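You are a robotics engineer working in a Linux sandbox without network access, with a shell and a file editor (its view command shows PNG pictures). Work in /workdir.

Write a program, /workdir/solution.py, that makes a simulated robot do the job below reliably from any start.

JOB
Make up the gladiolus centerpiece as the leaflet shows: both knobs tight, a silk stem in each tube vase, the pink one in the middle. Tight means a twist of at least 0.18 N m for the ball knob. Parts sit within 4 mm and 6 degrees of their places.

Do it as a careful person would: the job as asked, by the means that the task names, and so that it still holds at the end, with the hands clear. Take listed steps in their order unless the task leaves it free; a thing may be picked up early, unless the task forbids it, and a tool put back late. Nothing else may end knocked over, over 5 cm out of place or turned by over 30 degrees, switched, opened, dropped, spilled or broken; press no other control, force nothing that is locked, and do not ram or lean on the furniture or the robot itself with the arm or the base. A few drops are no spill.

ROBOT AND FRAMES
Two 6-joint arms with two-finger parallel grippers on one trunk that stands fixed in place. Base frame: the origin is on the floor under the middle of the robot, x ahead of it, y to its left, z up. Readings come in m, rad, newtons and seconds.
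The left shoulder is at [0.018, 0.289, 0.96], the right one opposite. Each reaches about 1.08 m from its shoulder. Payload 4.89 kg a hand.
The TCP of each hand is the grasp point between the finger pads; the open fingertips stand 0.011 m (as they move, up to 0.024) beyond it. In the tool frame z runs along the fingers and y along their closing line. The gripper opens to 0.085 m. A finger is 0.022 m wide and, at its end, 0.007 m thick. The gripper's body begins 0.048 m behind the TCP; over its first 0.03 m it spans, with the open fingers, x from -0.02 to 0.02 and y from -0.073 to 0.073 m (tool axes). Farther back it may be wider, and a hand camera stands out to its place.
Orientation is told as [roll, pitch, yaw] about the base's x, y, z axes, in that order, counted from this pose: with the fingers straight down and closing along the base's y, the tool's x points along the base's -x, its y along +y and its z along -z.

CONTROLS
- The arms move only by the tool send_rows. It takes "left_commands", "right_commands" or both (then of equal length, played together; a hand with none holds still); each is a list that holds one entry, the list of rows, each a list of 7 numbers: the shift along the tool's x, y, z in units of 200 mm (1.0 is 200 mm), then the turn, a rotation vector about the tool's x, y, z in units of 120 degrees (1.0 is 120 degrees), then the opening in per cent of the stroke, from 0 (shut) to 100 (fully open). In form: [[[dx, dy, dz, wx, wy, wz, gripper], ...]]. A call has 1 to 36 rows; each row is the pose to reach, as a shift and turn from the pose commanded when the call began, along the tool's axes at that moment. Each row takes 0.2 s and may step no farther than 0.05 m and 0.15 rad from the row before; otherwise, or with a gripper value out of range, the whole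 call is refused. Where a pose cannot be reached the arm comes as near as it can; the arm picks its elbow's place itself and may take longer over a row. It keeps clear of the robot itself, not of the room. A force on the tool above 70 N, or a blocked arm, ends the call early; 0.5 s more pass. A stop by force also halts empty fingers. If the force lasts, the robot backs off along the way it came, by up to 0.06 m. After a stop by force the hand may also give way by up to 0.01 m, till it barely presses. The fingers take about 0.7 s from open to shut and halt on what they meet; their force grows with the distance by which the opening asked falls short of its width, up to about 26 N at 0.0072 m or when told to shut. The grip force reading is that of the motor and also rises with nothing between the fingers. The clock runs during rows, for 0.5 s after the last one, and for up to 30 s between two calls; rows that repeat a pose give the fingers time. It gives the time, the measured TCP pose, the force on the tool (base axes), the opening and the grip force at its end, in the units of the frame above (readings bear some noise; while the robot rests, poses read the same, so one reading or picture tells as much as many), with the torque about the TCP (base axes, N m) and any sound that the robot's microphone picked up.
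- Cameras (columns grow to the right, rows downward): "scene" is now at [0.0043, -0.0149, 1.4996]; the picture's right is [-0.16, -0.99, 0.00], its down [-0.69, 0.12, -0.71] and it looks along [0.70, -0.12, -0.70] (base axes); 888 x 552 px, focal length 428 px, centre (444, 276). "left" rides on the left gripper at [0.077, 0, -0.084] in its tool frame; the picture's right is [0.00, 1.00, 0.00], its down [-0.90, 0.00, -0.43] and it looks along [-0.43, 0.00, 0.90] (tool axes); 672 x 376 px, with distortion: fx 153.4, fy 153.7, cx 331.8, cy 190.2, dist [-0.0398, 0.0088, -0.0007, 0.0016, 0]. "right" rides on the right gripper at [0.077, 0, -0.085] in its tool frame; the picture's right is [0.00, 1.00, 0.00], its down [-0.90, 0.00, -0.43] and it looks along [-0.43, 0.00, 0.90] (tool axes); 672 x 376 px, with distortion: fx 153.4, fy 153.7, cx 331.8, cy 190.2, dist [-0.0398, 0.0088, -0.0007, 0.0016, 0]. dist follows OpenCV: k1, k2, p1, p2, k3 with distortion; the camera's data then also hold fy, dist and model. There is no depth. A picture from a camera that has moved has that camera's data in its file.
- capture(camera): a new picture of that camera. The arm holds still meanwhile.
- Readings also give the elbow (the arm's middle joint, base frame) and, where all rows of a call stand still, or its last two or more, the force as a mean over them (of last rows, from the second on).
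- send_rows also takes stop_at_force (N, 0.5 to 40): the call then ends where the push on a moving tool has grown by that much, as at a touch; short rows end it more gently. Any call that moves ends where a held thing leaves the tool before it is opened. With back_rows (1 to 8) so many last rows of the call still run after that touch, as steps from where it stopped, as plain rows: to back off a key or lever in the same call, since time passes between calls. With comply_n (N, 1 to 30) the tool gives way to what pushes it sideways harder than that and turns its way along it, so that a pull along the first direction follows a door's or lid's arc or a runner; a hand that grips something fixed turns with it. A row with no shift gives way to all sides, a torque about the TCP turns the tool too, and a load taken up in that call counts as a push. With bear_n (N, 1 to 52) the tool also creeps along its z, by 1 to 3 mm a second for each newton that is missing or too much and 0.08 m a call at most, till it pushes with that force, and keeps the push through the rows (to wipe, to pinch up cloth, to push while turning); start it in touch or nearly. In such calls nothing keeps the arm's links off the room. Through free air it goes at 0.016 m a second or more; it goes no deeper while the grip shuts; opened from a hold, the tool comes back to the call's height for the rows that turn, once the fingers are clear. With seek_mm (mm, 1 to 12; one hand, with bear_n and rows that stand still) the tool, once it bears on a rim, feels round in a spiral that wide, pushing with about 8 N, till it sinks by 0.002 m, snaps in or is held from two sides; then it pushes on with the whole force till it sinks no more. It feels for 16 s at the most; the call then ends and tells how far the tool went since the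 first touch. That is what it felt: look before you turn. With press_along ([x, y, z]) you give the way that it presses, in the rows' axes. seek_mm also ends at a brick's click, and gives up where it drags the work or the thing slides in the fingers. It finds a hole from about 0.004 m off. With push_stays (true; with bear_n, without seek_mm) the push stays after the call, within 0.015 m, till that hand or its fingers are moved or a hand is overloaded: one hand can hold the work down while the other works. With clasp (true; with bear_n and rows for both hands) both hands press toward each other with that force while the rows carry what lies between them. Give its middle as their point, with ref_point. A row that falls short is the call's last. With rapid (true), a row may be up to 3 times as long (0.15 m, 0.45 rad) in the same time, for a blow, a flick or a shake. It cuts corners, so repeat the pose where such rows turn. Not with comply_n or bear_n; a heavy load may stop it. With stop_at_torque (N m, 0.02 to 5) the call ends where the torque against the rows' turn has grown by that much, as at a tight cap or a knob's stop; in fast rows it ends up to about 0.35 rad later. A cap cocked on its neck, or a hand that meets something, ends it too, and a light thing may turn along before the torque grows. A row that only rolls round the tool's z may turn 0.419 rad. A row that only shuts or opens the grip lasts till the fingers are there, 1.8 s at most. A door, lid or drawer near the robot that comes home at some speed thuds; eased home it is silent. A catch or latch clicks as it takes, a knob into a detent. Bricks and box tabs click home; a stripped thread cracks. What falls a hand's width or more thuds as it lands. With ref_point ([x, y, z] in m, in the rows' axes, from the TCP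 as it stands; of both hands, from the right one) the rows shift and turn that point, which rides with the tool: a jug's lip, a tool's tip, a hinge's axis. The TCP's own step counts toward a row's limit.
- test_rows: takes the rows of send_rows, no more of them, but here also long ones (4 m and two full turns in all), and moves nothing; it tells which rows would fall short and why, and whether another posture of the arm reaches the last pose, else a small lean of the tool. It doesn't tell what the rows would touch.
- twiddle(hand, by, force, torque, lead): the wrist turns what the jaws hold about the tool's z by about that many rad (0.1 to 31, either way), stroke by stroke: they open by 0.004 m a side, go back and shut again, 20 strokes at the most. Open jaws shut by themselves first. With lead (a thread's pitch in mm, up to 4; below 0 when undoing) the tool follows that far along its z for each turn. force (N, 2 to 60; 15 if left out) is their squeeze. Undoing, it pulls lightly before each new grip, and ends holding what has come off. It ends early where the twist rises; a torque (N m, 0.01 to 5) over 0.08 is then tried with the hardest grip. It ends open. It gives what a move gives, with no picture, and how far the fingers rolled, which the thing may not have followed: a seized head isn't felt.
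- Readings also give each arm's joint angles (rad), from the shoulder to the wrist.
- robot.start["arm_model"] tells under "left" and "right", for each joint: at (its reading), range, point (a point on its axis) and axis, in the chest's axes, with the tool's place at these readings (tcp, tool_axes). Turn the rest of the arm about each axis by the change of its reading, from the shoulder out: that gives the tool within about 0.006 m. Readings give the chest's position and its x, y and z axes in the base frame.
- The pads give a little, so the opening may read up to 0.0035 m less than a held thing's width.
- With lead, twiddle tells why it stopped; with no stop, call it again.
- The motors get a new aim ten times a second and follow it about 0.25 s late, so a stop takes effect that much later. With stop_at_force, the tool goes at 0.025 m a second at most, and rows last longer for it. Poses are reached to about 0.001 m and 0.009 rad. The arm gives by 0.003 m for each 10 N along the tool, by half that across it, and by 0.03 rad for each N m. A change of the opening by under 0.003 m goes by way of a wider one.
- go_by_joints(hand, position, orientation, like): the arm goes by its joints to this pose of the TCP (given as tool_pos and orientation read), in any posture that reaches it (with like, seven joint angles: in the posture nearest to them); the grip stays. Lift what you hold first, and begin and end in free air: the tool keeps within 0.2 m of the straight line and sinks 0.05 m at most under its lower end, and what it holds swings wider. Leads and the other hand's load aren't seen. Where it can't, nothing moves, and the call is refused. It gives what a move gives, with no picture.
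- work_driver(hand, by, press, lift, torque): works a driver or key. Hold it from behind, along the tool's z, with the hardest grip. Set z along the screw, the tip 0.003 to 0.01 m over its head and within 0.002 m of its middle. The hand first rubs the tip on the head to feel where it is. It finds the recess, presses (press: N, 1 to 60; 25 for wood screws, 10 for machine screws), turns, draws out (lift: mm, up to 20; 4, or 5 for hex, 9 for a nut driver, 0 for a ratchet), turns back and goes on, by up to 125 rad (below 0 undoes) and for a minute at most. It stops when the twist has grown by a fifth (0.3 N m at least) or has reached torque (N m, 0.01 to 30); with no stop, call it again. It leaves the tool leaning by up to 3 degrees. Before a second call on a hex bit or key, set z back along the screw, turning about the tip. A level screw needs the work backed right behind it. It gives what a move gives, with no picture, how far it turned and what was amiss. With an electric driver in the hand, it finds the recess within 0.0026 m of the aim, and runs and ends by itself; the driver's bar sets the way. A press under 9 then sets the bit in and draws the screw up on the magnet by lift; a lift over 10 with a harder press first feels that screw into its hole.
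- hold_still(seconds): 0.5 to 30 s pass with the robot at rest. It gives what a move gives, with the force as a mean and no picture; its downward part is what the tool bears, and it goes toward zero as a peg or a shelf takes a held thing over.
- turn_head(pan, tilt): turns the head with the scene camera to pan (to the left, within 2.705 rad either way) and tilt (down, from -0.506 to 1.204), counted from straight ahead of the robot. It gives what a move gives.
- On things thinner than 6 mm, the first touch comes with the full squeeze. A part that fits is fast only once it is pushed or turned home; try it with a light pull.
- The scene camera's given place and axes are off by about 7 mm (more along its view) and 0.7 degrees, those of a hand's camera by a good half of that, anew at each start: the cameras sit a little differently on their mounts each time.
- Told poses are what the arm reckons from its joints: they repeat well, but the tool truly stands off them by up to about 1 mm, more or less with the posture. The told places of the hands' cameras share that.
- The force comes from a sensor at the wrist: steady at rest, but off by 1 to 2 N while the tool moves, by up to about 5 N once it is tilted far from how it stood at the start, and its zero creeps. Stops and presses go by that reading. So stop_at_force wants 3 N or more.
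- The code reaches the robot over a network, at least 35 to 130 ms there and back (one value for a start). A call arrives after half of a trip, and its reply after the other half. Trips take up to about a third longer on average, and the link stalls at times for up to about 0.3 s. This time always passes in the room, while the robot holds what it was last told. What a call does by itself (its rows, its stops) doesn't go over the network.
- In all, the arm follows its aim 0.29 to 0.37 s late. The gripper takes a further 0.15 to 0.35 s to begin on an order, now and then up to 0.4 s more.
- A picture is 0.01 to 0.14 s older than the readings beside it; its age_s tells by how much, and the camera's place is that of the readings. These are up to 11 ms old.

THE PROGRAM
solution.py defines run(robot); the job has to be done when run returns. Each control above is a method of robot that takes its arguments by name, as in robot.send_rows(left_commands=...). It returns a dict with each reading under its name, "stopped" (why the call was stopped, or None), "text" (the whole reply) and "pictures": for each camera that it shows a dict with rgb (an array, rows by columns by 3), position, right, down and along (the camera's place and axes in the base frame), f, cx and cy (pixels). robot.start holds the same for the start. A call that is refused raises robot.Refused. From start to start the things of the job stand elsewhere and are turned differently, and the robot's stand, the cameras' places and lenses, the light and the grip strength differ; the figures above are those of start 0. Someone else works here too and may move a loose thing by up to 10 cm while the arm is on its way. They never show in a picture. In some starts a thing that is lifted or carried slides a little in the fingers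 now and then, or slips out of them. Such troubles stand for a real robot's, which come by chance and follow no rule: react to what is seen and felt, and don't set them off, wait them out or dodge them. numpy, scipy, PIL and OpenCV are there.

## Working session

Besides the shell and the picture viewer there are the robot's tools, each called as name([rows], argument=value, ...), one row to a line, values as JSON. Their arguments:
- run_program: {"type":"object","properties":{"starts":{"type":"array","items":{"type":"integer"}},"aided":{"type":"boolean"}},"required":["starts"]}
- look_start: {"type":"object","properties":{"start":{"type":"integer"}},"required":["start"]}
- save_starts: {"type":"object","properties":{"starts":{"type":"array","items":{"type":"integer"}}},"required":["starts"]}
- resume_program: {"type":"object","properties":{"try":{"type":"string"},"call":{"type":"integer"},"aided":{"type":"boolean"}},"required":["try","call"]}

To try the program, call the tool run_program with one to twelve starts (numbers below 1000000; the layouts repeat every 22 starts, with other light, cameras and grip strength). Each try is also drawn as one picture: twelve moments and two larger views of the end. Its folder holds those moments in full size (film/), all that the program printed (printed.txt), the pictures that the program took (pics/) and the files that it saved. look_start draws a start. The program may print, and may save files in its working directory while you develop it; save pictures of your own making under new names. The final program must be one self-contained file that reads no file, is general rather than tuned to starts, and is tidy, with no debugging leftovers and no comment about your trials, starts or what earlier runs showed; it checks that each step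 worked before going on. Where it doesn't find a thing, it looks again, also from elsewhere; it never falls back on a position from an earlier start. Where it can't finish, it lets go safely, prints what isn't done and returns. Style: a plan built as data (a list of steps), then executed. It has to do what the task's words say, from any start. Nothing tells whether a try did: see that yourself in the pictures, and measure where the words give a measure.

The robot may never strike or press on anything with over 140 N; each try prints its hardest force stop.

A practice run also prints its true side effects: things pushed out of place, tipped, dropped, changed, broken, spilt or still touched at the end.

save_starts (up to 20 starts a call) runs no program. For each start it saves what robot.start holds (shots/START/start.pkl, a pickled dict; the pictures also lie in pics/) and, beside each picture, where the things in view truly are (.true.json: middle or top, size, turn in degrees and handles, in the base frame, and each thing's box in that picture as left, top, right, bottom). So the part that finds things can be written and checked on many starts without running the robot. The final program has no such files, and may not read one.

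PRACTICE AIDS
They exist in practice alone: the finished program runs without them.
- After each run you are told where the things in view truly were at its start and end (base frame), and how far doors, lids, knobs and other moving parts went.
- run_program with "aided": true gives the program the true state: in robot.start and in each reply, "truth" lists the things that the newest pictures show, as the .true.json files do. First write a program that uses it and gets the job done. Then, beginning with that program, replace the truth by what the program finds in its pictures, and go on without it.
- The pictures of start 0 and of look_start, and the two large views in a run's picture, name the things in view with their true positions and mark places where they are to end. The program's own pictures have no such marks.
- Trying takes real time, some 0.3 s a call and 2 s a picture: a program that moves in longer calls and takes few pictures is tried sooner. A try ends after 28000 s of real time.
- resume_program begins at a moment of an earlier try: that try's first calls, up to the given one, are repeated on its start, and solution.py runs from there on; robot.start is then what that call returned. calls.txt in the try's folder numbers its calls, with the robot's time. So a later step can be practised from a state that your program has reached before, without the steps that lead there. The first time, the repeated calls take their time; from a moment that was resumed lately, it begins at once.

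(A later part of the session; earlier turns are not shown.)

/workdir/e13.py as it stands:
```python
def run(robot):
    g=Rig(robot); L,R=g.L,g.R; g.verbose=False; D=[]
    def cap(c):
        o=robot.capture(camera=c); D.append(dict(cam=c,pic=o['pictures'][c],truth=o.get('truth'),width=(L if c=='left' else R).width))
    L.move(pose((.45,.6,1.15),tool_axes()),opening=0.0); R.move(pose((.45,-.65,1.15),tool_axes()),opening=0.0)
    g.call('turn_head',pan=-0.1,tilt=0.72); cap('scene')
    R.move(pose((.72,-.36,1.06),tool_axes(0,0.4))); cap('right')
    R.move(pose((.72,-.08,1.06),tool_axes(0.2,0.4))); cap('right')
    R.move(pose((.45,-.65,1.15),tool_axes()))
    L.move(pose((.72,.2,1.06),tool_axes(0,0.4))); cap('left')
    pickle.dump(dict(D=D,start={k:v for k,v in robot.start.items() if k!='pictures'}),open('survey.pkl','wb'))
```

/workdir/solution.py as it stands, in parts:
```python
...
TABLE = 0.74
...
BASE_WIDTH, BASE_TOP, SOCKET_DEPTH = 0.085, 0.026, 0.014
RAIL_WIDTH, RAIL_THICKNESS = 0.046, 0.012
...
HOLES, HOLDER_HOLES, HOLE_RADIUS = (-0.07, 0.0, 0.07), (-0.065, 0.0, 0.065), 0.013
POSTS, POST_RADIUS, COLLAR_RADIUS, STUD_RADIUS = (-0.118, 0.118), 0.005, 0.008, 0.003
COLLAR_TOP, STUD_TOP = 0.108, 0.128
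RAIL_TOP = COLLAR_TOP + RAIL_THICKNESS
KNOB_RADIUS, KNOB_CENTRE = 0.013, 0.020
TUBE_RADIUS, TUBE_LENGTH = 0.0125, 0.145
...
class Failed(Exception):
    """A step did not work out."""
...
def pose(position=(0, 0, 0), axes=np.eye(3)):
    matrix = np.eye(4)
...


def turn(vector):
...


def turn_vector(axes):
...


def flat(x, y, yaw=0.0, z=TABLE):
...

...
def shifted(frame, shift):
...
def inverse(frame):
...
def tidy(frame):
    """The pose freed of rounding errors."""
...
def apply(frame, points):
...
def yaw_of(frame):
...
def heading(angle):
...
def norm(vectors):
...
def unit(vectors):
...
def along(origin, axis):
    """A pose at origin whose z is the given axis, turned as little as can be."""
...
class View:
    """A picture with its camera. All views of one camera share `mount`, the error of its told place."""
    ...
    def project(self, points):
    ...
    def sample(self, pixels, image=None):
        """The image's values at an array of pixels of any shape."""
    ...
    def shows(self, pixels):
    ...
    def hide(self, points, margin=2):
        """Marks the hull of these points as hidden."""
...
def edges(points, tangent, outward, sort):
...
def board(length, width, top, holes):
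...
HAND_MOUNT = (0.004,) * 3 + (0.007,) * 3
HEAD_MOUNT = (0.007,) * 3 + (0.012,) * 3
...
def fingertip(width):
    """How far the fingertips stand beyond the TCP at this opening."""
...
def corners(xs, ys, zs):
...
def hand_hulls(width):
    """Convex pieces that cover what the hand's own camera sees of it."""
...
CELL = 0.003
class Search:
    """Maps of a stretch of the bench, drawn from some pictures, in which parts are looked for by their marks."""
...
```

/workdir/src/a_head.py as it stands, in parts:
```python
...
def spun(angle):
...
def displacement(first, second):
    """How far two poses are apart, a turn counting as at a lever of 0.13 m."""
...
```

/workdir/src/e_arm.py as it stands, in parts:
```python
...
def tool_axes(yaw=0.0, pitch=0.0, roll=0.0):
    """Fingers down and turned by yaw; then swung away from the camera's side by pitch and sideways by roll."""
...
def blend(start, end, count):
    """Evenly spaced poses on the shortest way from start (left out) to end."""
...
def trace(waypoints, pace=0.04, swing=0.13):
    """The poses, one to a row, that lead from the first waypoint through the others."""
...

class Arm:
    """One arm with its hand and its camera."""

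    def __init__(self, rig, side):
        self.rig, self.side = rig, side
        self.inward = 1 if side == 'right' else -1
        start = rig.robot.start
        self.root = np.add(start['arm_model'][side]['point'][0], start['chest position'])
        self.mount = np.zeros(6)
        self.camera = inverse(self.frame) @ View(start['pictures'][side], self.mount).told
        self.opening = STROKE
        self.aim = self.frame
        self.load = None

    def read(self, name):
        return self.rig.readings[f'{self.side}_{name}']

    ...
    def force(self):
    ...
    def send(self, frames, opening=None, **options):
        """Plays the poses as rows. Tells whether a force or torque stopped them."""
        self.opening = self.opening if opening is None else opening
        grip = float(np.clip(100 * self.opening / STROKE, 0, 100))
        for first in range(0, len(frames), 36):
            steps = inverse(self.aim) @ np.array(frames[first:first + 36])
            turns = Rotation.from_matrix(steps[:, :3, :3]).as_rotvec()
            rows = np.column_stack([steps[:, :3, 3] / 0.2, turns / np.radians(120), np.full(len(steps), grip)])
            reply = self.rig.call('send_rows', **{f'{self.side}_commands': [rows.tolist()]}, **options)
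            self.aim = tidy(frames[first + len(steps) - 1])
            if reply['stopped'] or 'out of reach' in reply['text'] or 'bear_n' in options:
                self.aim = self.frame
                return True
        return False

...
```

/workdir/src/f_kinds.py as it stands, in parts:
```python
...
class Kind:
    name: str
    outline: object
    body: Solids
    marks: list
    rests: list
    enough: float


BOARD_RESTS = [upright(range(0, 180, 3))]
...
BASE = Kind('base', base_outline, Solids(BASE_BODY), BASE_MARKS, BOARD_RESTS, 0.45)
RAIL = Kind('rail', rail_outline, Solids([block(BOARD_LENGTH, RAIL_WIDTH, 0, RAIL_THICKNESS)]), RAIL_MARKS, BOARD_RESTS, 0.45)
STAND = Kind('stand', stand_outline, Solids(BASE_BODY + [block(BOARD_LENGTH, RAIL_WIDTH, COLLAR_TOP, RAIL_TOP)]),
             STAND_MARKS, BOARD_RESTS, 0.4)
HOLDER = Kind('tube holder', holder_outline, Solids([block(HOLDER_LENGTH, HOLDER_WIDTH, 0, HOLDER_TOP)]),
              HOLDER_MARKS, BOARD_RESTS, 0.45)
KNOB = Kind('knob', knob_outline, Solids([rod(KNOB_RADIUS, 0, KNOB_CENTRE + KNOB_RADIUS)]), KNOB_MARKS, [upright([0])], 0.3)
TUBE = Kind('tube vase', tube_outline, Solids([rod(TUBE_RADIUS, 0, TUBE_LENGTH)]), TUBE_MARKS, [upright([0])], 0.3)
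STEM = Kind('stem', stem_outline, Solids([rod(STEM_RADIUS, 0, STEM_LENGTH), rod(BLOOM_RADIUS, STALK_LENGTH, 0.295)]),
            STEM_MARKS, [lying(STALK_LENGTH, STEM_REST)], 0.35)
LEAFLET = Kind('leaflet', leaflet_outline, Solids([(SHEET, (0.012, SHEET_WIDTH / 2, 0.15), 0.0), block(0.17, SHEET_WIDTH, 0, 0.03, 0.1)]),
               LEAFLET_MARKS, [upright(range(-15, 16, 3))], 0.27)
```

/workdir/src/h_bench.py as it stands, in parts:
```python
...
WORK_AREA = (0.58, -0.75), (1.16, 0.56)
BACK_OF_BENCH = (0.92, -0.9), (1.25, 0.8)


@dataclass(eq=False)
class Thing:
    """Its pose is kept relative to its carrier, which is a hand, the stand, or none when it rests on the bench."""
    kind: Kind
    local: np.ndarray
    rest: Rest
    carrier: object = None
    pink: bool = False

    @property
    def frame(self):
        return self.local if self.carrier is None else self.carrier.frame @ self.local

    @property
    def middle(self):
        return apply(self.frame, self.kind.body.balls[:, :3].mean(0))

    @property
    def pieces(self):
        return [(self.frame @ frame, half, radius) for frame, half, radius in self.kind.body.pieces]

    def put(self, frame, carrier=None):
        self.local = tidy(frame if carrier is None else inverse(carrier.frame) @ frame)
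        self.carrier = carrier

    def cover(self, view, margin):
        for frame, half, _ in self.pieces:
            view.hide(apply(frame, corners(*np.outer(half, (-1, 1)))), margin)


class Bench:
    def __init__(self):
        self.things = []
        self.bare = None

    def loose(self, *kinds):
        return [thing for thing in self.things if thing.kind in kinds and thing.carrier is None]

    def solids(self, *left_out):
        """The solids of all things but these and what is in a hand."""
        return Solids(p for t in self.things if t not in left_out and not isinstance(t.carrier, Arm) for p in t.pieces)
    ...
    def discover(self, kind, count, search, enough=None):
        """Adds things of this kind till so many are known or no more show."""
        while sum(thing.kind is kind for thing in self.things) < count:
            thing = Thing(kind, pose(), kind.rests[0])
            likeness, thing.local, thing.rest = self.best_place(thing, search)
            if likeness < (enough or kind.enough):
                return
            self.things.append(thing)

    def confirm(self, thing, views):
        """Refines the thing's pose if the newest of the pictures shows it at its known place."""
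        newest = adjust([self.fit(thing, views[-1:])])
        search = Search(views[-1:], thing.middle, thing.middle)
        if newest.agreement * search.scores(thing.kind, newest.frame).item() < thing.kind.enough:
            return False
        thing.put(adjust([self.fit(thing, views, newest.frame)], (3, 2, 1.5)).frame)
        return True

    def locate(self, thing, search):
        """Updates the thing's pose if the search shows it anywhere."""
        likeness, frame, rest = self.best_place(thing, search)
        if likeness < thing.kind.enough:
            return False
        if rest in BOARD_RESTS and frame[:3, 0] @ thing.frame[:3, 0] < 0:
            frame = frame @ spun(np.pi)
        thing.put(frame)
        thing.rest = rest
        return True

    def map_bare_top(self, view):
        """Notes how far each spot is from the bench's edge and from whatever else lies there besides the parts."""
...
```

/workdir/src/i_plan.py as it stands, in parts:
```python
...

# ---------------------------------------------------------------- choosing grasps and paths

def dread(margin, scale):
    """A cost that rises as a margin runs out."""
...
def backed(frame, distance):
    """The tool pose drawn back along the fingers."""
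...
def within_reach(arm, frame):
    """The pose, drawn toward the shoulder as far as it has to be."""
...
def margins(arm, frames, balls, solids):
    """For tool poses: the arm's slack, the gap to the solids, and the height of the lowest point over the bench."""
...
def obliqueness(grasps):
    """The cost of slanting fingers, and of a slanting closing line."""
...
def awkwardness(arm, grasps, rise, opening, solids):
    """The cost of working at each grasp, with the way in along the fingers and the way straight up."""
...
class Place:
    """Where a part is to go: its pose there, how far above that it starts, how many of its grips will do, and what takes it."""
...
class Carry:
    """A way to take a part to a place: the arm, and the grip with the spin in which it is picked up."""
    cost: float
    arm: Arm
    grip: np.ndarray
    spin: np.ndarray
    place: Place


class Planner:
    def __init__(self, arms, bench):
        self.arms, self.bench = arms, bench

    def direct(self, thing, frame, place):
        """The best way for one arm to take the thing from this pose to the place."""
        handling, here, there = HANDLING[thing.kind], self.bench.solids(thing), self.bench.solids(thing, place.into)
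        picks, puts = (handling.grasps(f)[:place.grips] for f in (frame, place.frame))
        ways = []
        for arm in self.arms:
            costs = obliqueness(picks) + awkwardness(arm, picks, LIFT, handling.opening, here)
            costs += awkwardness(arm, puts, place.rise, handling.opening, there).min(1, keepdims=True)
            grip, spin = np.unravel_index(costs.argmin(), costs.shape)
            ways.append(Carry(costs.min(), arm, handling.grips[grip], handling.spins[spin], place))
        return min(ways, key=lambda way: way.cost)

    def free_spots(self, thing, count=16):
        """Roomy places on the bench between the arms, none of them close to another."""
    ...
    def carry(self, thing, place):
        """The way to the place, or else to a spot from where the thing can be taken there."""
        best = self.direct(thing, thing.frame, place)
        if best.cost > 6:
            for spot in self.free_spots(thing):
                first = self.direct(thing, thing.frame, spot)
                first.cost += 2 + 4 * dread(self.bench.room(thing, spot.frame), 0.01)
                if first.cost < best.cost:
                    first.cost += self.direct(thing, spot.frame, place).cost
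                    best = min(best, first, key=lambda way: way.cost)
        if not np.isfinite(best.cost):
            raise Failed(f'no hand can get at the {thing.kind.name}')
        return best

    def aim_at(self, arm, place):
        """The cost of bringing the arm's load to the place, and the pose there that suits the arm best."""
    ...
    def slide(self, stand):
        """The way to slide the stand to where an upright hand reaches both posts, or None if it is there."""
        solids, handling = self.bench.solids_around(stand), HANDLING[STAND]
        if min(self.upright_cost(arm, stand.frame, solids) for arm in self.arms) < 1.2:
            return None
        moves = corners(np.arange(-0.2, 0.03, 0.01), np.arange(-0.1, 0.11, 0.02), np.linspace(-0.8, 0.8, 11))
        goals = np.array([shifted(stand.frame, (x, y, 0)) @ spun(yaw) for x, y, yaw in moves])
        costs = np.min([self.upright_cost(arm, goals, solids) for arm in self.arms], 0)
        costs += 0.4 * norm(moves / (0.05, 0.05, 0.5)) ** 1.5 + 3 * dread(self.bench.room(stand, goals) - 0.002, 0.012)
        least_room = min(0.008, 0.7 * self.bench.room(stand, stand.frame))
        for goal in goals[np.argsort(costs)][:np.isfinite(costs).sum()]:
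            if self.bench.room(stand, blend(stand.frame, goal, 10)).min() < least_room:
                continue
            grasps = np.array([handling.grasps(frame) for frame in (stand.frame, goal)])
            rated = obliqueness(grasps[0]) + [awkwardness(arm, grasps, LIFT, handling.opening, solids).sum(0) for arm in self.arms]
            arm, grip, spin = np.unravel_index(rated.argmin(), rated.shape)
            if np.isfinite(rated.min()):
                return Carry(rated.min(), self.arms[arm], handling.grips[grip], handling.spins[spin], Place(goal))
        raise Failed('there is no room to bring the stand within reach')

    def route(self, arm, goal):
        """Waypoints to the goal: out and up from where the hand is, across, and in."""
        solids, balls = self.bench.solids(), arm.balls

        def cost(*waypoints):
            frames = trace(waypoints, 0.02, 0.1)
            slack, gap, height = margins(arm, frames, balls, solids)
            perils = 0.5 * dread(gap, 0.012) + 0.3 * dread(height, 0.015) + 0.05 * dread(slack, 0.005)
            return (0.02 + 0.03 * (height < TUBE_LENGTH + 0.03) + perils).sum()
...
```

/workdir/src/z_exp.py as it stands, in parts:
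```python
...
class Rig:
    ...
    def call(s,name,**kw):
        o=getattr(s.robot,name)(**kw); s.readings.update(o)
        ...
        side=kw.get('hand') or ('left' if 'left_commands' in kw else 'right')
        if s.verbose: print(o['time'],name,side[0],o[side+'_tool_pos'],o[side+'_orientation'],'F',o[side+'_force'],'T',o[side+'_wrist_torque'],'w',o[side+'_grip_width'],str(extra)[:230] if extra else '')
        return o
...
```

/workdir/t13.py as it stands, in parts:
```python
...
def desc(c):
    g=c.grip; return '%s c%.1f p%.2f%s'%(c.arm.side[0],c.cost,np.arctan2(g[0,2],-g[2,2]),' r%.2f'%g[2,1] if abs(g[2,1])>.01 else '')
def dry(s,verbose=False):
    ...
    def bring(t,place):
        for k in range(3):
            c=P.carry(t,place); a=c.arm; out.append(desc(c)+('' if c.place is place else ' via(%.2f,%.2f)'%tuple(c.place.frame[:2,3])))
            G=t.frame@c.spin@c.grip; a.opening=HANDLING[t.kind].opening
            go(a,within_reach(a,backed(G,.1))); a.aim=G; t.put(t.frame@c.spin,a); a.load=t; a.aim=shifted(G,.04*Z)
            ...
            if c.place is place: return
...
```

```bash
cd /workdir && python3 - <<'E'
p='/workdir/src/i_plan.py'; s=open(p).read()
a=s.index("@dataclass\nclass Handling"); b=s.index("# ---------------------------------------------------------------- choosing")
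s=s[:a]+'''@dataclass
class Handling:
    """How a kind of part is held. Grips are tool poses in its frame, each with a cost; each may be spun about its z."""
    grips: np.ndarray
    costs: np.ndarray
    spins: np.ndarray
    opening: float
    width: float
    play: dict

    def grasps(self, frame):
        return frame @ self.spins @ self.grips[:, None]


def round_handling(height, grips, opening, width, play):
    """Grips as (pitch, depth): the fingertips reach that far past the point at this height on the part's axis."""
    axes = [(tool_axes(0, pitch), depth) for pitch, depth in grips]
    poses = [pose(height * Z + (depth - fingertip(width)) * turned[:, 2], turned) for turned, depth in axes]
    spins = [spun(angle) for angle in np.radians(range(0, 360, 15))]
    return Handling(np.array(poses), 0.05 * np.arange(len(poses)), np.array(spins), opening, width, play)


def board_handling(bottom, offsets):
    """Grips across a board that bring the lowest corner of the fingertips nearly down to this height."""
    grips, costs = [], []
    for x, pitch, roll in itertools.product(offsets, np.arange(-0.3, 0.91, 0.15), (0, 0.05, -0.05, 0.1, -0.1)):
        axes = tool_axes(0, pitch, roll)
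        tips = (x + 0.008 * np.sin(pitch), 0, bottom + 0.002 + 0.011 * abs(np.sin(pitch)) + 0.033 * abs(roll))
        grips.append(pose(tips - fingertip(RAIL_WIDTH) * axes[:, 2], axes))
        costs.append(20 * abs(x) + 20 * abs(roll) + abs(pitch))
    play = {0: 0.005, 1: 0.001, 2: 0.003, 3: 0.02, 4: 0.05, 5: 0.01}
    return Handling(np.array(grips), np.array(costs), np.array([spun(0), spun(np.pi)]), 0.06, RAIL_WIDTH, play)


LIFT = 0.04
ROD_PLAY = {0: 0.003, 1: 0.001, 2: 0.004, 3: 0.01, 4: 0.04}
HANDLING = {
    RAIL: board_handling(0, (0, 0.035, -0.035, 0.07, -0.07)),
    STAND: board_handling(COLLAR_TOP - 0.004, (0, 0.035, -0.035)),
    KNOB: round_handling(KNOB_CENTRE, [(pitch, 0.013) for pitch in (0, 0.3, 0.6, 0.9)],
                         0.042, 0.025, {0: 0.003, 1: 0.001, 2: 0.002}),
    TUBE: round_handling(TUBE_LENGTH - 0.012, [(pitch, 0.018) for pitch in (0, 0.2, 0.4, 0.6, 0.8, 1.0)],
                         0.044, 0.0243, ROD_PLAY),
    STEM: round_handling(0.135, [(pitch, 0.016) for pitch in (1.27, 1.42, 1.57)], 0.03, 0.0074, ROD_PLAY),
}


'''+s[b:]
s=s.replace('''    """A way to take a part to a place: the arm, and the grip with the spin in which it is picked up."""
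    cost: float
    arm: Arm
''','''    """A way to take a thing to a place: the arm, and the grip with the spin in which it is picked up."""
    cost: float
    thing: Thing
    arm: Arm
''').replace('''    spin: np.ndarray
    place: Place

''','''    spin: np.ndarray
    place: Place

    @property
    def grasp(self):
        return self.thing.frame @ self.spin @ self.grip


def cheapest(ways):
    return min(ways, key=lambda way: way.cost)

''')
s=s.replace("costs = obliqueness(picks) + awkwardness(","costs = handling.costs[:place.grips, None] + obliqueness(picks) + awkwardness(")
s=s.replace("Carry(costs.min(), arm,","Carry(costs.min(), thing, arm,").replace("return min(ways, key=lambda way: way.cost)\n\n    def free","return cheapest(ways)\n\n    def free")
s=s.replace("""                    best = min(best, first, key=lambda way: way.cost)
        if not np.isfinite(best.cost):
            raise Failed(f'no hand can get at the {thing.kind.name}')
        return best
""","""                    best = cheapest([best, first])
        return best
""")
s=s.replace("""            rated = obliqueness(grasps[0]) + [awkwardness(arm, grasps, LIFT, handling.opening, solids).sum(0) for arm in self.arms]
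""","""            rated = handling.costs[:, None] + [awkwardness(arm, grasps, LIFT, handling.opening, solids).sum(0) for arm in self.arms]
""").replace("Carry(rated.min(), self.arms[arm]","Carry(rated.min(), stand, self.arms[arm]")
s=s.replace('''    def route(self''','''    def lookout(self, arm, view, hover, thing):
        """A pose near hover from which the hand's camera sees much of the thing, past the fingers and their load."""
        shifts = [distance * heading(angle) + up * Z for distance in (0, 0.05, 0.1, 0.15, 0.2)
                  for angle in np.arange(8) * np.pi / 4 for up in (0, 0.04)]
        frames = np.array([shifted(hover, shift) for shift in shifts])
        slack, gap, _ = margins(arm, frames, arm.balls, self.bench.solids())
        points = apply(thing.frame, thing.kind.outline(np.array([0.0, 0.0, 1.0]))[:, :3])
        seen = [view.shows(view.project(apply(view.tool @ inverse(frame), points))).mean() for frame in frames]
        return frames[np.argmin(dread(slack, 0.005) + dread(gap, 0.012) + 2 * norm(shifts) - np.array(seen))]

    def route(self''')
open(p,'w').write(s)

p='/workdir/src/h_bench.py'; s=open(p).read()
a=s.index("    def confirm(self"); b=s.index("    def locate(self")
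s=s[:a]+'''    def confirm(self, thing, views):
        """Refines the thing's pose, unless the newest of the pictures shows that it is no longer there."""
        newest = adjust([self.fit(thing, views[-1:])], (7, 5, 4, 3, 2, 1.5))
        if len(views) > 1 and newest.looked_for < 0.15 * len(thing.kind.outline(np.ones(3))):
            return True
        if newest.agreement < thing.kind.sure:
            return False
        thing.put(adjust([self.fit(thing, views, newest.frame)], (3, 2, 1.5)).frame)
        return True

'''+s[b:]
s=s.replace("BACK_OF_BENCH","BETWEEN_ARMS = (0.58, -0.55), (1.16, 0.55)\nBACK_OF_BENCH")
s=s.replace('''                return
            self.things.append(thing)
''','''                return
            thing.pink = kind is STEM and redness(thing.frame, search.views) > 0.2
            self.things.append(thing)
''')
s=s.replace('''class Bench:
''','''def redness(stem, views):
    """How much redder than green the blooms of a stem at this pose are, as a log ratio."""
    points = apply(stem, corners((-0.01, 0.01), (-0.01, 0.01), np.linspace(0.175, 0.27, 12)))
    colours = np.vstack([view.sample(pixels)[view.shows(pixels)] for view in views for pixels in [view.project(points)]])
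    return np.log((colours[:, 0].sum() + 1) / (colours[:, 1].sum() + 1))


class Bench:
''')
open(p,'w').write(s)
p='/workdir/src/f_kinds.py'; s=open(p).read()
s=s.replace("    enough: float\n","    enough: float\n    sure: float = 0.55\n")
open(p,'w').write(s)

p='/workdir/src/e_arm.py'; s=open(p).read()
s=s.replace('''class Arm:
    """One arm with its hand and its camera."""

    def __init__(self, rig, side):
        self.rig, self.side = rig, side
''','''class Link:
    """The line to the robot, with its newest readings."""

    def __init__(self, robot):
        self.robot, self.readings = robot, dict(robot.start)

    def call(self, control, **arguments):
        try:
            reply = getattr(self.robot, control)(**arguments)
        except self.robot.Refused as refusal:
            raise Failed(f'{control} was refused: {refusal}') from refusal
        self.readings.update(reply)
        return reply

    def view(self, camera, mount):
        return View(self.call('capture', camera=camera)['pictures'][camera], mount)


class Arm:
    """One arm with its hand and its camera."""

    def __init__(self, link, side):
        self.link, self.side = link, side
''').replace("start = rig.robot.start","start = link.robot.start").replace("self.rig.readings","self.link.readings").replace("self.rig.call","self.link.call")
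s=s.replace("""        self.load = None
""","""        self.home = pose((0.45, -0.63 * self.inward, 1.15), tool_axes())
        self.load = None
""")
a=s.index("            self.aim = tidy(frames[first")
s=s[:a]+'''            stopped = bool(reply['stopped']) or 'out of reach' in reply['text']
            self.aim = self.frame if stopped else tidy(frames[first + len(steps) - 1])
            if self.load is not None and ('left the tool' in reply['text'] or self.width < 0.003):
                self.load.lost = True
                raise Failed(f'the {self.load.kind.name} has slipped out of the {self.side} hand')
            if stopped:
                return True
        return False

    def move(self, *waypoints, pace=0.04, swing=0.13, rest=2, **options):
        legs = [list(trace(leg, pace, swing)) for leg in zip((self.aim,) + waypoints, waypoints)]
        return self.send([frame for leg in legs for frame in leg + leg[-1:] * rest], **options)

    def settle(self, goal):
        """Goes to a nearby pose as exactly as the arm can."""
        for _ in range(4):
            self.move(goal, pace=0.01)
            if displacement(goal, self.frame) < 0.0009:
                return
            self.aim = blend(self.aim, self.frame, 3)[1]

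    def grip(self, opening):
        self.send([self.aim] * 2, opening)

    def look(self):
        view = self.link.view(self.side, self.mount)
        view.tool = view.told @ inverse(self.camera)
        for hull in hand_hulls(self.width):
            view.hide(apply(view.tool, hull), 4)
        return view


'''
s=s.replace("""                self.load.lost = True
                raise Failed(f'the {self.load.kind.name} has slipped out of the {self.side} hand')
""","""                name, self.load = self.load.kind.name, None
                raise Failed(f'the {name} has slipped out of the {self.side} hand')
""")
open(p,'w').write(s)
E
cat > src/j_job.py <<'E'
# ---------------------------------------------------------------- the job

# Poses from which the left hand looks the bench over: x, y, z, yaw, pitch. The right hand mirrors them.
VANTAGES = ((0.74, 0.44, 1.0, 0.0, 0.3), (0.8, 0.25, 0.96, 1.3, 0.0), (0.76, 0.08, 0.97, -0.3, 0.5), (0.78, 0.12, 0.96, -1.9, 0.0))
COUNTS = {RAIL: 1, HOLDER: 1, TUBE: 3, STEM: 3, KNOB: 2}
TUBE_SEAT = BASE_TOP - SOCKET_DEPTH
TIGHT, TIGHT_ENOUGH = 0.24, 0.21


class Job:
    def __init__(self, robot):
        self.link = Link(robot)
        self.arms = [Arm(self.link, side) for side in ('right', 'left')]
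        self.head_mount = np.zeros(6)
        self.bench = Bench()
        self.planner = Planner(self.arms, self.bench)
        self.stand = None
        self.mounted = {}
        self.surveys = 0

    # ------------------------------------------------------------ getting about

    def drive(self, arm, goal, opening=None):
        arm.aim = arm.frame
        speed = dict(pace=0.04, swing=0.13) if arm.load is None else dict(pace=0.025, swing=0.09)
        if arm.move(*self.planner.route(arm, goal), opening=opening, **speed):
            raise Failed(f'the {arm.side} arm was stopped on its way')

    def park(self, *arms):
        for arm in arms:
            if displacement(arm.frame, arm.home) > 0.02:
                self.drive(arm, arm.home)

    def travel(self, arm, goal, opening=None):
        self.park(*(other for other in self.arms if other is not arm))
        self.drive(arm, goal, opening)

    # ------------------------------------------------------------ looking

    def overview(self):
        self.park(*self.arms)
        self.link.call('turn_head', pan=-0.1, tilt=0.72)
        return self.link.view('scene', self.head_mount)

    def sweep(self, arm):
        """Pictures from the hand's vantage points, which are a little different at each survey."""
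        views = []
        for x, y, z, yaw, pitch in VANTAGES:
            shift = 0.05 * heading(2.4 * self.surveys) * (self.surveys > 0)
            frame = within_reach(arm, pose(shift + (x, -arm.inward * y, z), tool_axes(-arm.inward * yaw, pitch)))
            if margins(arm, frame[None], arm.balls, self.bench.solids())[1] > 0.03:
                self.travel(arm, frame, 0.0)
                views.append(arm.look())
        return views

    def calibrate(self, views, scene):
        """Finds the three boards, and from them how each camera sits on its mount."""
        self.bench.things.clear()
        search = Search(views, *BETWEEN_ARMS)
        for kind in (BASE, RAIL, HOLDER):
            self.bench.discover(kind, 1, search, enough=0.15)
        fits = [self.bench.fit(board, views) for board in self.bench.things]
        if fits:
            adjust(fits, (6, 5, 4, 3, 2, 1.5, 1.5), [(arm.mount, HAND_MOUNT) for arm in self.arms])
        self.bench.things = [Thing(fit.kind, fit.frame, BOARD_RESTS[0]) for fit in fits if fit.agreement > 0.55]
        if not self.bench.loose(BASE):
            raise Failed('the base is not in sight')
        self.head_mount[:] = 0
        search, corner = Search([scene], *BETWEEN_ARMS), -20 * CELL * (X + Y)
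        scores = sum(search.scores(board.kind, shifted(board.frame, corner), (41, 41)) for board in self.bench.things)
        offset = corner + CELL * np.r_[np.unravel_index(scores.argmax(), scores.shape), 0]
        self.head_mount[:3] = -offset @ scene.told[:3, :3]
        adjust([self.bench.fit(board, [scene], freedom={0: 0.0003, 1: 0.0003}) for board in self.bench.things],
               mounts=[(self.head_mount, HEAD_MOUNT)])
        self.bench.discover(LEAFLET, 2, Search([scene], *BACK_OF_BENCH))
        self.stand = self.bench.loose(BASE)[0]

    def survey(self):
        """Looks the whole bench over and finds all loose parts anew."""
        views = [view for arm in self.arms for view in self.sweep(arm)] + [self.overview()]
        self.surveys += 1
        if self.stand is None:
            self.calibrate(views[:-1], views[-1])
        stale = self.bench.loose(*COUNTS)
        self.bench.things = [thing for thing in self.bench.things if thing not in stale]
        near, wide = Search(views, *BETWEEN_ARMS), Search(views, *WORK_AREA)
        if not self.bench.locate(self.stand, near):
            raise Failed('the base is not in sight')
        counts = {kind: count for kind, count in COUNTS.items() if kind is not RAIL or self.stand.kind is BASE}
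        for kind, count in counts.items():
            self.bench.discover(kind, count, wide if kind is STEM else near)
        self.bench.map_bare_top(views[-1])
        for kind, count in counts.items():
            if kind is not HOLDER and sum(thing.kind is kind for thing in self.bench.things) < count:
                raise Failed(f'a {kind.name} is not in sight')

    def sight(self, arm):
        """A picture from the hand. It renews the load's pose in the fingers, and has the load masked out."""
        view, load = arm.look(), arm.load
        if load is not None:
            fit = adjust([self.bench.fit(load, [view], view.tool @ load.local, HANDLING[load.kind].play)], (9, 6, 4, 3, 2, 1.5))
            if fit.agreement > 0.35:
                load.local = inverse(view.tool) @ fit.frame
            load.cover(view, 2)
        return view

    def track(self, thing, views):
        """Renews the thing's pose from the pictures, or from farther off. Tells whether it is where it was."""
        before = thing.frame
        around = thing.middle - 0.14, thing.middle + 0.14
        if self.bench.confirm(thing, views) or self.bench.locate(thing, Search(views[-1:], *around)):
            return displacement(before, thing.frame) < 0.007
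        if self.bench.locate(thing, Search([self.overview()], *around)):
            return False
        raise Failed(f'the {thing.kind.name} is no longer in sight')

    # ------------------------------------------------------------ picking up and setting down

    def close_on(self, arm, grasp, handling):
        """Goes in along the fingers and grips; checks that the fingers hold the width expected."""
        arm.settle(backed(grasp, 0.04))
        blocked = arm.move(grasp, pace=0.005, stop_at_force=5)
        if not blocked:
            arm.grip(0.0)
        if blocked or abs(arm.width - handling.width) > 0.004:
            self.let_go(arm, handling)
            raise Failed(f'the {arm.side} hand got no proper grip')

    def let_go(self, arm, handling):
        arm.load = None
        arm.grip(handling.opening)
        arm.move(within_reach(arm, backed(arm.aim, 0.06)), pace=0.015)

    def take_hold(self, carry):
        """Looks twice on the way in and grips the thing, unless it turns out to have been moved."""
        arm, handling = carry.arm, HANDLING[carry.thing.kind]
        self.travel(arm, within_reach(arm, backed(carry.grasp, 0.11)), handling.opening)
        views = [arm.look()]
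        if not self.track(carry.thing, views):
            return False
        arm.move(backed(carry.grasp, 0.05), pace=0.02)
        if not self.track(carry.thing, views + [arm.look()]):
            return False
        self.close_on(arm, carry.grasp, handling)
        return True

    def fetch(self, parts, place):
        """Lifts the handiest of the parts in a grip that can take it to the place. Returns the arm."""
        for _ in range(6):
            carry = cheapest(self.planner.carry(part, place) for part in parts)
            if not np.isfinite(carry.cost):
                raise Failed(f'no hand can get at the {carry.thing.kind.name}')
            if self.take_hold(carry):
                arm, part = carry.arm, carry.thing
                part.put(part.frame @ carry.spin, arm)
                arm.load = part
                arm.move(shifted(arm.aim, LIFT * Z), pace=0.008)
                if carry.place is place:
                    return arm
                self.set_down(arm, carry.place)
        raise Failed(f'the {parts[0].kind.name} could not be picked up')

    def lower(self, arm, height, force):
        """Lowers the load's foot to this height or till it touches. Tells whether it touched."""
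        return arm.move(shifted(arm.aim, (height - self.height(arm.load)) * Z), pace=0.004, rest=1, stop_at_force=force)

    def height(self, thing):
        return thing.frame[2, 3] - self.stand.frame[2, 3]

    def set_down(self, arm, place):
        part = arm.load
        frame = place.frame @ self.planner.aim_at(arm, place)[1]
        self.travel(arm, shifted(frame, place.rise * Z) @ inverse(part.local))
        self.sight(arm)
        arm.settle(shifted(frame, 0.015 * Z) @ inverse(part.local))
        ground = frame[2, 3] - TABLE
        if not self.lower(arm, ground - 0.006, 4) or abs(self.height(part) - ground) > 0.006:
            arm.move(shifted(arm.aim, place.rise * Z), pace=0.01)
            raise Failed(f'the {part.kind.name} found no footing')
        part.put(place.frame)
        part.rest = part.kind.rests[0]
        self.let_go(arm, HANDLING[part.kind])

    def empty_hands(self):
        for arm in self.arms:
            if arm.load is not None:
                spots = self.planner.free_spots(arm.load)
                self.set_down(arm, min(spots, key=lambda spot: self.planner.aim_at(arm, spot)[0]))

    # ------------------------------------------------------------ fitting parts to the stand

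    def offer(self, kind, seat, entry, pink=False, **limits):
        """Brings a part of this kind to `entry` above its seat on the stand. Returns the arm and the seat as spun."""
        def place():
            return Place(self.stand.frame @ seat, entry + 0.02, **limits)

        def over(height):
            return shifted(self.stand.frame @ seat @ spin, height * Z) @ inverse(arm.load.local)

        arm = next((arm for arm in self.arms if arm.load is not None), None)
        if arm is None:
            parts = [part for part in self.bench.loose(kind) if part.pink == pink]
            if not parts:
                raise Failed(f'no such {kind.name} is in sight')
            arm = self.fetch(parts, place())
        view = self.sight(arm)
        for _ in range(4):
            cost, spin = self.planner.aim_at(arm, place())
            if not np.isfinite(cost):
                raise Failed(f'the {arm.side} hand cannot bring the {kind.name} to its seat')
            self.travel(arm, self.planner.lookout(arm, view, over(entry + 0.02), self.stand))
            view = self.sight(arm)
            if self.track(self.stand, [view]):
                self.travel(arm, over(entry + 0.02))
                if self.track(self.stand, [view, self.sight(arm)]):
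                    arm.settle(over(entry))
                    return arm, seat @ spin
        raise Failed('the stand does not stay in place')

    def withdraw(self, arm, height, trouble):
        arm.move(shifted(arm.aim, (height - self.height(arm.load)) * Z), pace=0.008)
        raise Failed(trouble)

    def work_in(self, arm, height, pivot=None):
        """Lowers the load's foot to this height, wobbling it past edges. Tells whether it got there."""
        def sway(shift):
            if pivot is None:
                return pose(shift)
            return pose(pivot) @ pose(axes=turn(np.cross(shift, Z) / 0.09)) @ pose(-pivot)

        for phase in range(5):
            self.lower(arm, height - 0.004, 6)
            if self.height(arm.load) < height + 0.003:
                return True
            top = shifted(arm.aim, 0.0015 * Z)
            rows = [sway(0.002 * heading(phase + 2.5 * (i // 2))) @ shifted(top, -0.00018 * i * Z) for i in range(32)]
            if arm.send([top] * 2 + rows + [shifted(top, -0.0065 * Z)] * 2, stop_at_force=8):
                arm.move(top)
                self.sight(arm)
        return False

    def leave(self, arm, part, key, seat):
        """Lets go of a part at its seat, and looks whether it stays there."""
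        part.put(self.stand.frame @ seat, self.stand)
        self.let_go(arm, HANDLING[part.kind])
        if not self.is_in_place(part, [arm.look()]):
            self.bench.things.remove(part)
            raise Failed(f'the {part.kind.name} has not stayed in its seat')
        self.mounted[key] = part

    def is_in_place(self, part, views):
        fit = adjust([self.bench.fit(part, views, freedom=SEAT_PLAY[part.kind])], (7, 5, 4, 3, 2, 1.5))
        return fit.agreement > 0.3 or fit.looked_for < 10

    # ------------------------------------------------------------ the steps

    def mount_rail(self):
        arm, _ = self.offer(RAIL, pose(COLLAR_TOP * Z), STUD_TOP - COLLAR_TOP + 0.004)
        if not self.work_in(arm, COLLAR_TOP) or self.height(arm.load) < COLLAR_TOP - 0.003:
            self.withdraw(arm, STUD_TOP + 0.025, 'the rail does not go onto the posts')
        self.bench.things.remove(arm.load)
        self.stand.kind = STAND
        self.let_go(arm, HANDLING[RAIL])
        if not self.bench.confirm(self.stand, [arm.look()]):
            self.stand.kind = BASE
            raise Failed('the rail has not stayed on the posts')

    def bring_within_reach(self):
        """Slides the stand, if need be, to where an upright hand reaches both posts."""
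        for _ in range(5):
            carry = self.planner.slide(self.stand)
            if carry is None:
                break
            if self.take_hold(carry):
                arm, goal = carry.arm, flat(*carry.place.frame[:2, 3], yaw_of(carry.place.frame), self.stand.frame[2, 3])
                arm.move(goal @ inverse(self.stand.frame) @ arm.aim, pace=0.005, swing=0.04, stop_at_force=15)
                self.stand.put(arm.frame @ inverse(carry.spin @ carry.grip))
                self.stand.put(flat(*self.stand.frame[:2, 3], yaw_of(self.stand.frame), goal[2, 3]))
                self.let_go(arm, HANDLING[STAND])
                self.track(self.stand, [arm.look()])
        else:
            raise Failed('the stand does not come within reach')
        if not self.mounted and self.stand.frame[:3, 0] @ (self.stand.middle - self.arms[0].root) > 0:
            self.stand.put(self.stand.frame @ spun(np.pi))

    def run_down(self, arm, torque):
        """Turns the knob under the fingers till it resists. Tells whether it did."""
        for _ in range(4):
            reply = self.link.call('twiddle', hand=arm.side, by=31, force=15, torque=torque, lead=1.0)
            arm.aim = arm.frame
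            if reply['stopped']:
                return 'twist' in reply['stopped']
        return False

    def start_knob(self, post):
        self.bring_within_reach()
        arm, seat = self.offer(KNOB, pose((POSTS[post], 0, RAIL_TOP)), STUD_TOP - RAIL_TOP + 0.004, grips=1)
        if not self.lower(arm, RAIL_TOP + 0.002, 4):
            self.withdraw(arm, STUD_TOP + 0.025, 'the knob has missed the post')
        knob, arm.load = arm.load, None
        self.run_down(arm, 0.08)
        self.leave(arm, knob, (KNOB, post), seat)

    def tighten_knob(self, post):
        """Presses the stand down by the knob, so that it stays put, and turns in small steps while reading the twist."""
        self.bring_within_reach()
        knob, handling = self.mounted[KNOB, post], HANDLING[KNOB]
        carry = self.planner.direct(knob, knob.frame, Place(knob.frame, grips=1))
        arm = carry.arm
        self.travel(arm, backed(carry.grasp, 0.06), handling.opening)
        if not self.track(self.stand, [arm.look()]):
            raise Failed('the stand has been moved')
        unloaded = arm.read('wrist_torque')[2]
        self.close_on(arm, carry.grasp, handling)
        arm.move(backed(arm.aim, -0.005), pace=0.001)
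        twists = [0.0]
        while len(twists) < 25 and min(twists[-2:]) < TIGHT:
            arm.move(arm.aim @ spun(0.04))
            twists.append(arm.read('wrist_torque')[2] - unloaded)
        arm.move(arm.frame)
        tight = np.mean(twists[-2:]) > TIGHT_ENOUGH or self.run_down(arm, TIGHT)
        self.let_go(arm, handling)
        if not tight:
            raise Failed('the knob does not get tight')

    def seat_tube(self, hole):
        arm, seat = self.offer(TUBE, pose((HOLES[hole], 0, TUBE_SEAT)), RAIL_TOP - TUBE_SEAT + 0.004)
        tube, through = arm.load, COLLAR_TOP - 0.008
        if not self.work_in(arm, through):
            self.withdraw(arm, RAIL_TOP + 0.025, 'the tube vase does not go through the rail')
        self.bench.confirm(self.stand, [self.sight(arm)])
        centre = apply(self.stand.frame, (HOLES[hole], 0, RAIL_TOP - 0.006))
        gripped = TUBE_LENGTH - 0.012
        pinch = apply(tube.frame, gripped * Z)
        tube.put(along(pinch, unit(pinch - centre)) @ spun(yaw_of(tube.frame)) @ pose(-gripped * Z), arm)
        arm.settle(flat(*centre[:2], yaw_of(tube.frame), tube.frame[2, 3]) @ inverse(tube.local))
        if not self.work_in(arm, TUBE_SEAT, centre):
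            self.withdraw(arm, RAIL_TOP + 0.025, 'the tube vase does not go into its socket')
        self.leave(arm, tube, (TUBE, hole), seat)

    def plant_stem(self, hole, pink):
        floor, mouth = TUBE_SEAT + 0.008, TUBE_SEAT + TUBE_LENGTH
        release = floor + 0.017
        arm, seat = self.offer(STEM, pose((HOLES[hole], 0, release)), mouth - release + 0.012, pink, into=self.mounted[TUBE, hole])
        if self.lower(arm, release, 4) and self.height(arm.load) > release + 0.015:
            self.withdraw(arm, mouth + 0.03, 'the stem does not go into its vase')
        self.leave(arm, arm.load, (STEM, hole), shifted(seat, (floor - release) * Z))

    def inspect(self):
        scene = self.overview()
        if not (self.bench.confirm(self.stand, [scene]) or self.bench.locate(self.stand, Search([scene], *BETWEEN_ARMS))):
            raise Failed('the stand is not in sight')
        for part in self.mounted.values():
            if not self.is_in_place(part, [scene]):
                raise Failed(f'a {part.kind.name} does not show in its seat')

    def recover(self, attempt):
        """Makes ready for another attempt: a part still in hand gets one more try, else all is looked at anew."""
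        if attempt > 1 or all(arm.load is None for arm in self.arms):
            self.bench.things = [t for t in self.bench.things if not isinstance(t.carrier, Arm) or t.carrier.load is t]
            self.empty_hands()
            self.survey()

    def give_up(self):
        for action in (self.empty_hands, lambda: self.park(*self.arms)):
            try:
                action()
            except Failed as trouble:
                print(f'while clearing up: {trouble}')


SEAT_PLAY = {KNOB: {0: 0.002, 1: 0.002, 2: 0.002}, TUBE: {0: 0.002, 1: 0.002, 2: 0.002},
             STEM: {0: 0.005, 1: 0.005, 3: 0.05, 4: 0.05}}
FAR, MIDDLE, NEAR = 0, 1, -1
PLAN = [
    ('find the parts', Job.survey),
    ('set the rail on the posts', Job.mount_rail),
    ('screw a knob onto the far post', Job.start_knob, FAR),
    ('tighten the far knob', Job.tighten_knob, FAR),
    ('screw a knob onto the near post', Job.start_knob, NEAR),
    ('tighten the near knob', Job.tighten_knob, NEAR),
    ('stand a tube vase in the far hole', Job.seat_tube, FAR),
    ('stand a tube vase in the middle hole', Job.seat_tube, MIDDLE),
    ('stand a tube vase in the near hole', Job.seat_tube, NEAR),
    ('put a white stem in the far vase', Job.plant_stem, FAR, False),
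    ('put the pink stem in the middle vase', Job.plant_stem, MIDDLE, True),
    ('put a white stem in the near vase', Job.plant_stem, NEAR, False),
    ('clear the hands and look the centerpiece over', Job.inspect),
]
ATTEMPTS = 5


def carry_out(job, title, action, *arguments):
    """Does one step of the plan, with a few attempts. Tells whether it worked."""
    for attempt in range(ATTEMPTS):
        try:
            if attempt and action not in (Job.survey, Job.inspect):
                job.recover(attempt)
            action(job, *arguments)
            return True
        except Failed as trouble:
            print(f'{title}: {trouble}')
    return False


def run(robot):
    job = Job(robot)
    for number, step in enumerate(PLAN):
        if not carry_out(job, *step):
            job.give_up()
            print('Not done: ' + '; '.join(title for title, *_ in PLAN[number:]))
            return
    print('The centerpiece is made up.')
E
cat > src/z_dev.py <<'E'


# ================= development hooks
import pickle, time as _time
def _t(job=None): return '%6.1f'%_L[0].readings['time']
_L=[None]
def _p(f): return '(%.4f %.4f %.4f y%.1f)'%(*f[:3,3],np.degrees(yaw_of(f)))
def _wrap(cls,name,after=None,before=None):
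    old=getattr(cls,name)
    def new(self,*a,**k):
        if before: before(self,*a,**k)
        r=old(self,*a,**k)
        if after: after(self,r,*a,**k)
        return r
    setattr(cls,name,new)
_n=[0]; _pics=[0]
def _call(s,r,control,**k):
    _L[0]=s; _n[0]+=1
    if control=='capture': _pics[0]+=1
    if control=='twiddle': print(_t(),'  twiddle',r.get('fingers rolled'),r['stopped'],r[k['hand']+'_tool_pos'])
    elif r['stopped'] and 'grew' not in r['stopped'] or 'out of reach' in r['text']: print(_t(),'  !!',r['stopped'] or r['text'][:300])
_wrap(Link,'call',_call)
_adj=adjust; _last=[]
def adjust(fits,*a,**k):
    r=_adj(fits,*a,**k); _last.append(r); del _last[:-3]
    if len(fits)>1: print('   joint',[(f.kind.name,round(float(f.agreement),2)) for f in fits])
    return r
def _b(s,thing,*a): _last.clear(); s._was=thing.frame
_wrap(Bench,'confirm',lambda s,r,t,v:print(_t(),'  confirm p%d'%_pics[0],t.kind.name,r,'a%.2f n%d'%(_last[0].agreement,_last[0].looked_for),'d%.1f'%(1000*displacement(s._was,t.frame)),_p(t.frame)),_b)
_wrap(Bench,'best_place',lambda s,r,t,S:print('   best',t.kind.name,'%.2f'%r[0],_p(r[1]) if r[1] is not None else None,'red %.2f'%redness(r[1],S.views) if t.kind is STEM and r[1] is not None else ''))
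def _s0(s,arm): s._held=arm.load.local if arm.load else None
def _s1(s,r,arm):
    if arm.load:
        d=inverse(s._held)@arm.load.local
        print(_t(),'  in hand p%d'%_pics[0],'a%.2f n%d'%(_last[-1].agreement,_last[-1].looked_for),np.round(d[:3,3]*1000,1),np.round(turn_vector(d)*1000))
_wrap(Job,'sight',_s1,_s0)
_wrap(Job,'is_in_place',lambda s,r,p,v:print(_t(),'  in place p%d'%_pics[0],p.kind.name,r,'a%.2f n%d'%(_last[-1].agreement,_last[-1].looked_for),np.round((inverse(p.frame)@_last[-1].frame)[:3,3]*1000,1)))
_wrap(Job,'take_hold',None,lambda s,c:print(_t(),' take',c.thing.kind.name,c.arm.side,'c%.1f p%.2f x%.3f r%.2f'%(c.cost,np.arctan2(c.grip[0,2],-c.grip[2,2]),c.grip[0,3],c.grip[2,1]),_p(c.thing.frame),'->',_p(c.place.frame)))
_wrap(Job,'close_on',lambda s,r,arm,g,h:print(_t(),'  gripped w%.4f'%arm.width,arm.read('grip_force'),arm.force))
_wrap(Job,'lower',lambda s,r,arm,h,f:print(_t(),'  lower to %.3f:'%h,r,'%.4f'%s.height(arm.load),arm.force))
_wrap(Job,'calibrate',lambda s,r,*a:print('   mounts',*[np.round(m*1000,1) for m in (s.arms[0].mount,s.arms[1].mount,s.head_mount)]))
_co=carry_out
def carry_out(job,title,*a):
    _L[0]=job.link; print(_t(),'STEP',title,'call',_n[0])
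    return _co(job,title,*a)
_mv=Arm.move
def _move(s,*w,**k):
    tw=len(w)==1 and abs(displacement(s.aim,w[0])-.13*.04)<1e-6
    r=_mv(s,*w,**k)
    if tw: print('%.2f/%.0f'%(s.read('wrist_torque')[2],s.force[2]),end=' ')
    return r
Arm.move=_move
E
git mv 2>/dev/null; mv src/z_exp.py src/old_exp.txt; rm -f src/explib.py.bak; mv src/explib.py ./explib.txt
cat > mk.sh <<'E'
#!/bin/bash
# ./mk.sh -> dev build with hooks; ./mk.sh final -> clean build
cd /workdir
if [ "$1" = final ]; then cat src/[a-y]_*.py > solution.py; else cat src/[a-y]_*.py src/z_dev.py $1 > solution.py; fi
python3 -m py_compile solution.py && wc -l solution.py
E
sed -i "s/c=P.carry(t,place); a=c.arm;/c=P.carry(t,place); a=c.arm\n            if not np.isfinite(c.cost): raise Failed('no way '+t.kind.name)\n           /; s/' r%.2f'%g\[2,1\] if abs(g\[2,1\])>.01 else ''/' x%.3f r%.2f'%(g[0,3],g[2,1]) if c.thing.kind is RAIL else ''/" t13.py
./mk.sh; python3 t13.py 0 4 17 20 21
```

```text
1598 solution.py
0 r c0.4 p0.00 x0.000 r0.00 | slide r c0.0 p0.00[-0.03  0.   -0.16] | K | r c1.3 p0.00 | r c4.5 p0.00 | T | r c1.4 p0.20 | r c1.2 p0.00 | r c1.6 p0.40 | S | r c2.2 p1.27 | r c2.3 p1.27 | r c0.6 p1.27 2
4 l c1.3 p0.15 x0.033 r0.00 | slide r c0.0 p0.00[-0.02  0.02  0.64] | K | l c2.1 p0.00 | l c2.3 p0.00 | T | l c1.5 p0.20 | l c1.5 p0.20 | r c1.4 p0.20 | S | r c2.2 p1.27 | r c2.3 p1.27 | r c0.7 p1.27 2
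17 l c1.0 p0.00 x0.035 r0.00 | K | l c2.2 p0.00 | l c4.1 p0.30 via(0.65,-0.21) | r c1.5 p0.00 | T | l c1.7 p0.40 | l c1.3 p0.00 | r c1.5 p0.20 | S | r c2.1 p1.27 | r c2.4 p1.27 | r c1.6 p1.27 3
20 l c8.4 p0.75 x-0.044 r0.07 | K | l c1.6 p0.00 | r c2.8 p0.00 | T | r c1.8 p0.40 | r c1.4 p0.00 | l c1.4 p0.20 | S | r c2.0 p1.27 | r c2.6 p1.27 | r c1.7 p1.27 | (gap 0.010) 4
21 l c1.6 p0.45 x-0.041 r0.00 | slide r c0.0 p0.00[-0.05  0.   -0.16] | K | r c1.5 p0.00 | l c1.4 p0.00 | T | r c1.4 p0.20 | r c1.6 p0.40 | l c1.8 p0.40 | S | r c2.2 p1.27 | r c1.2 p1.27 | r c0.7 p1.27 2
```

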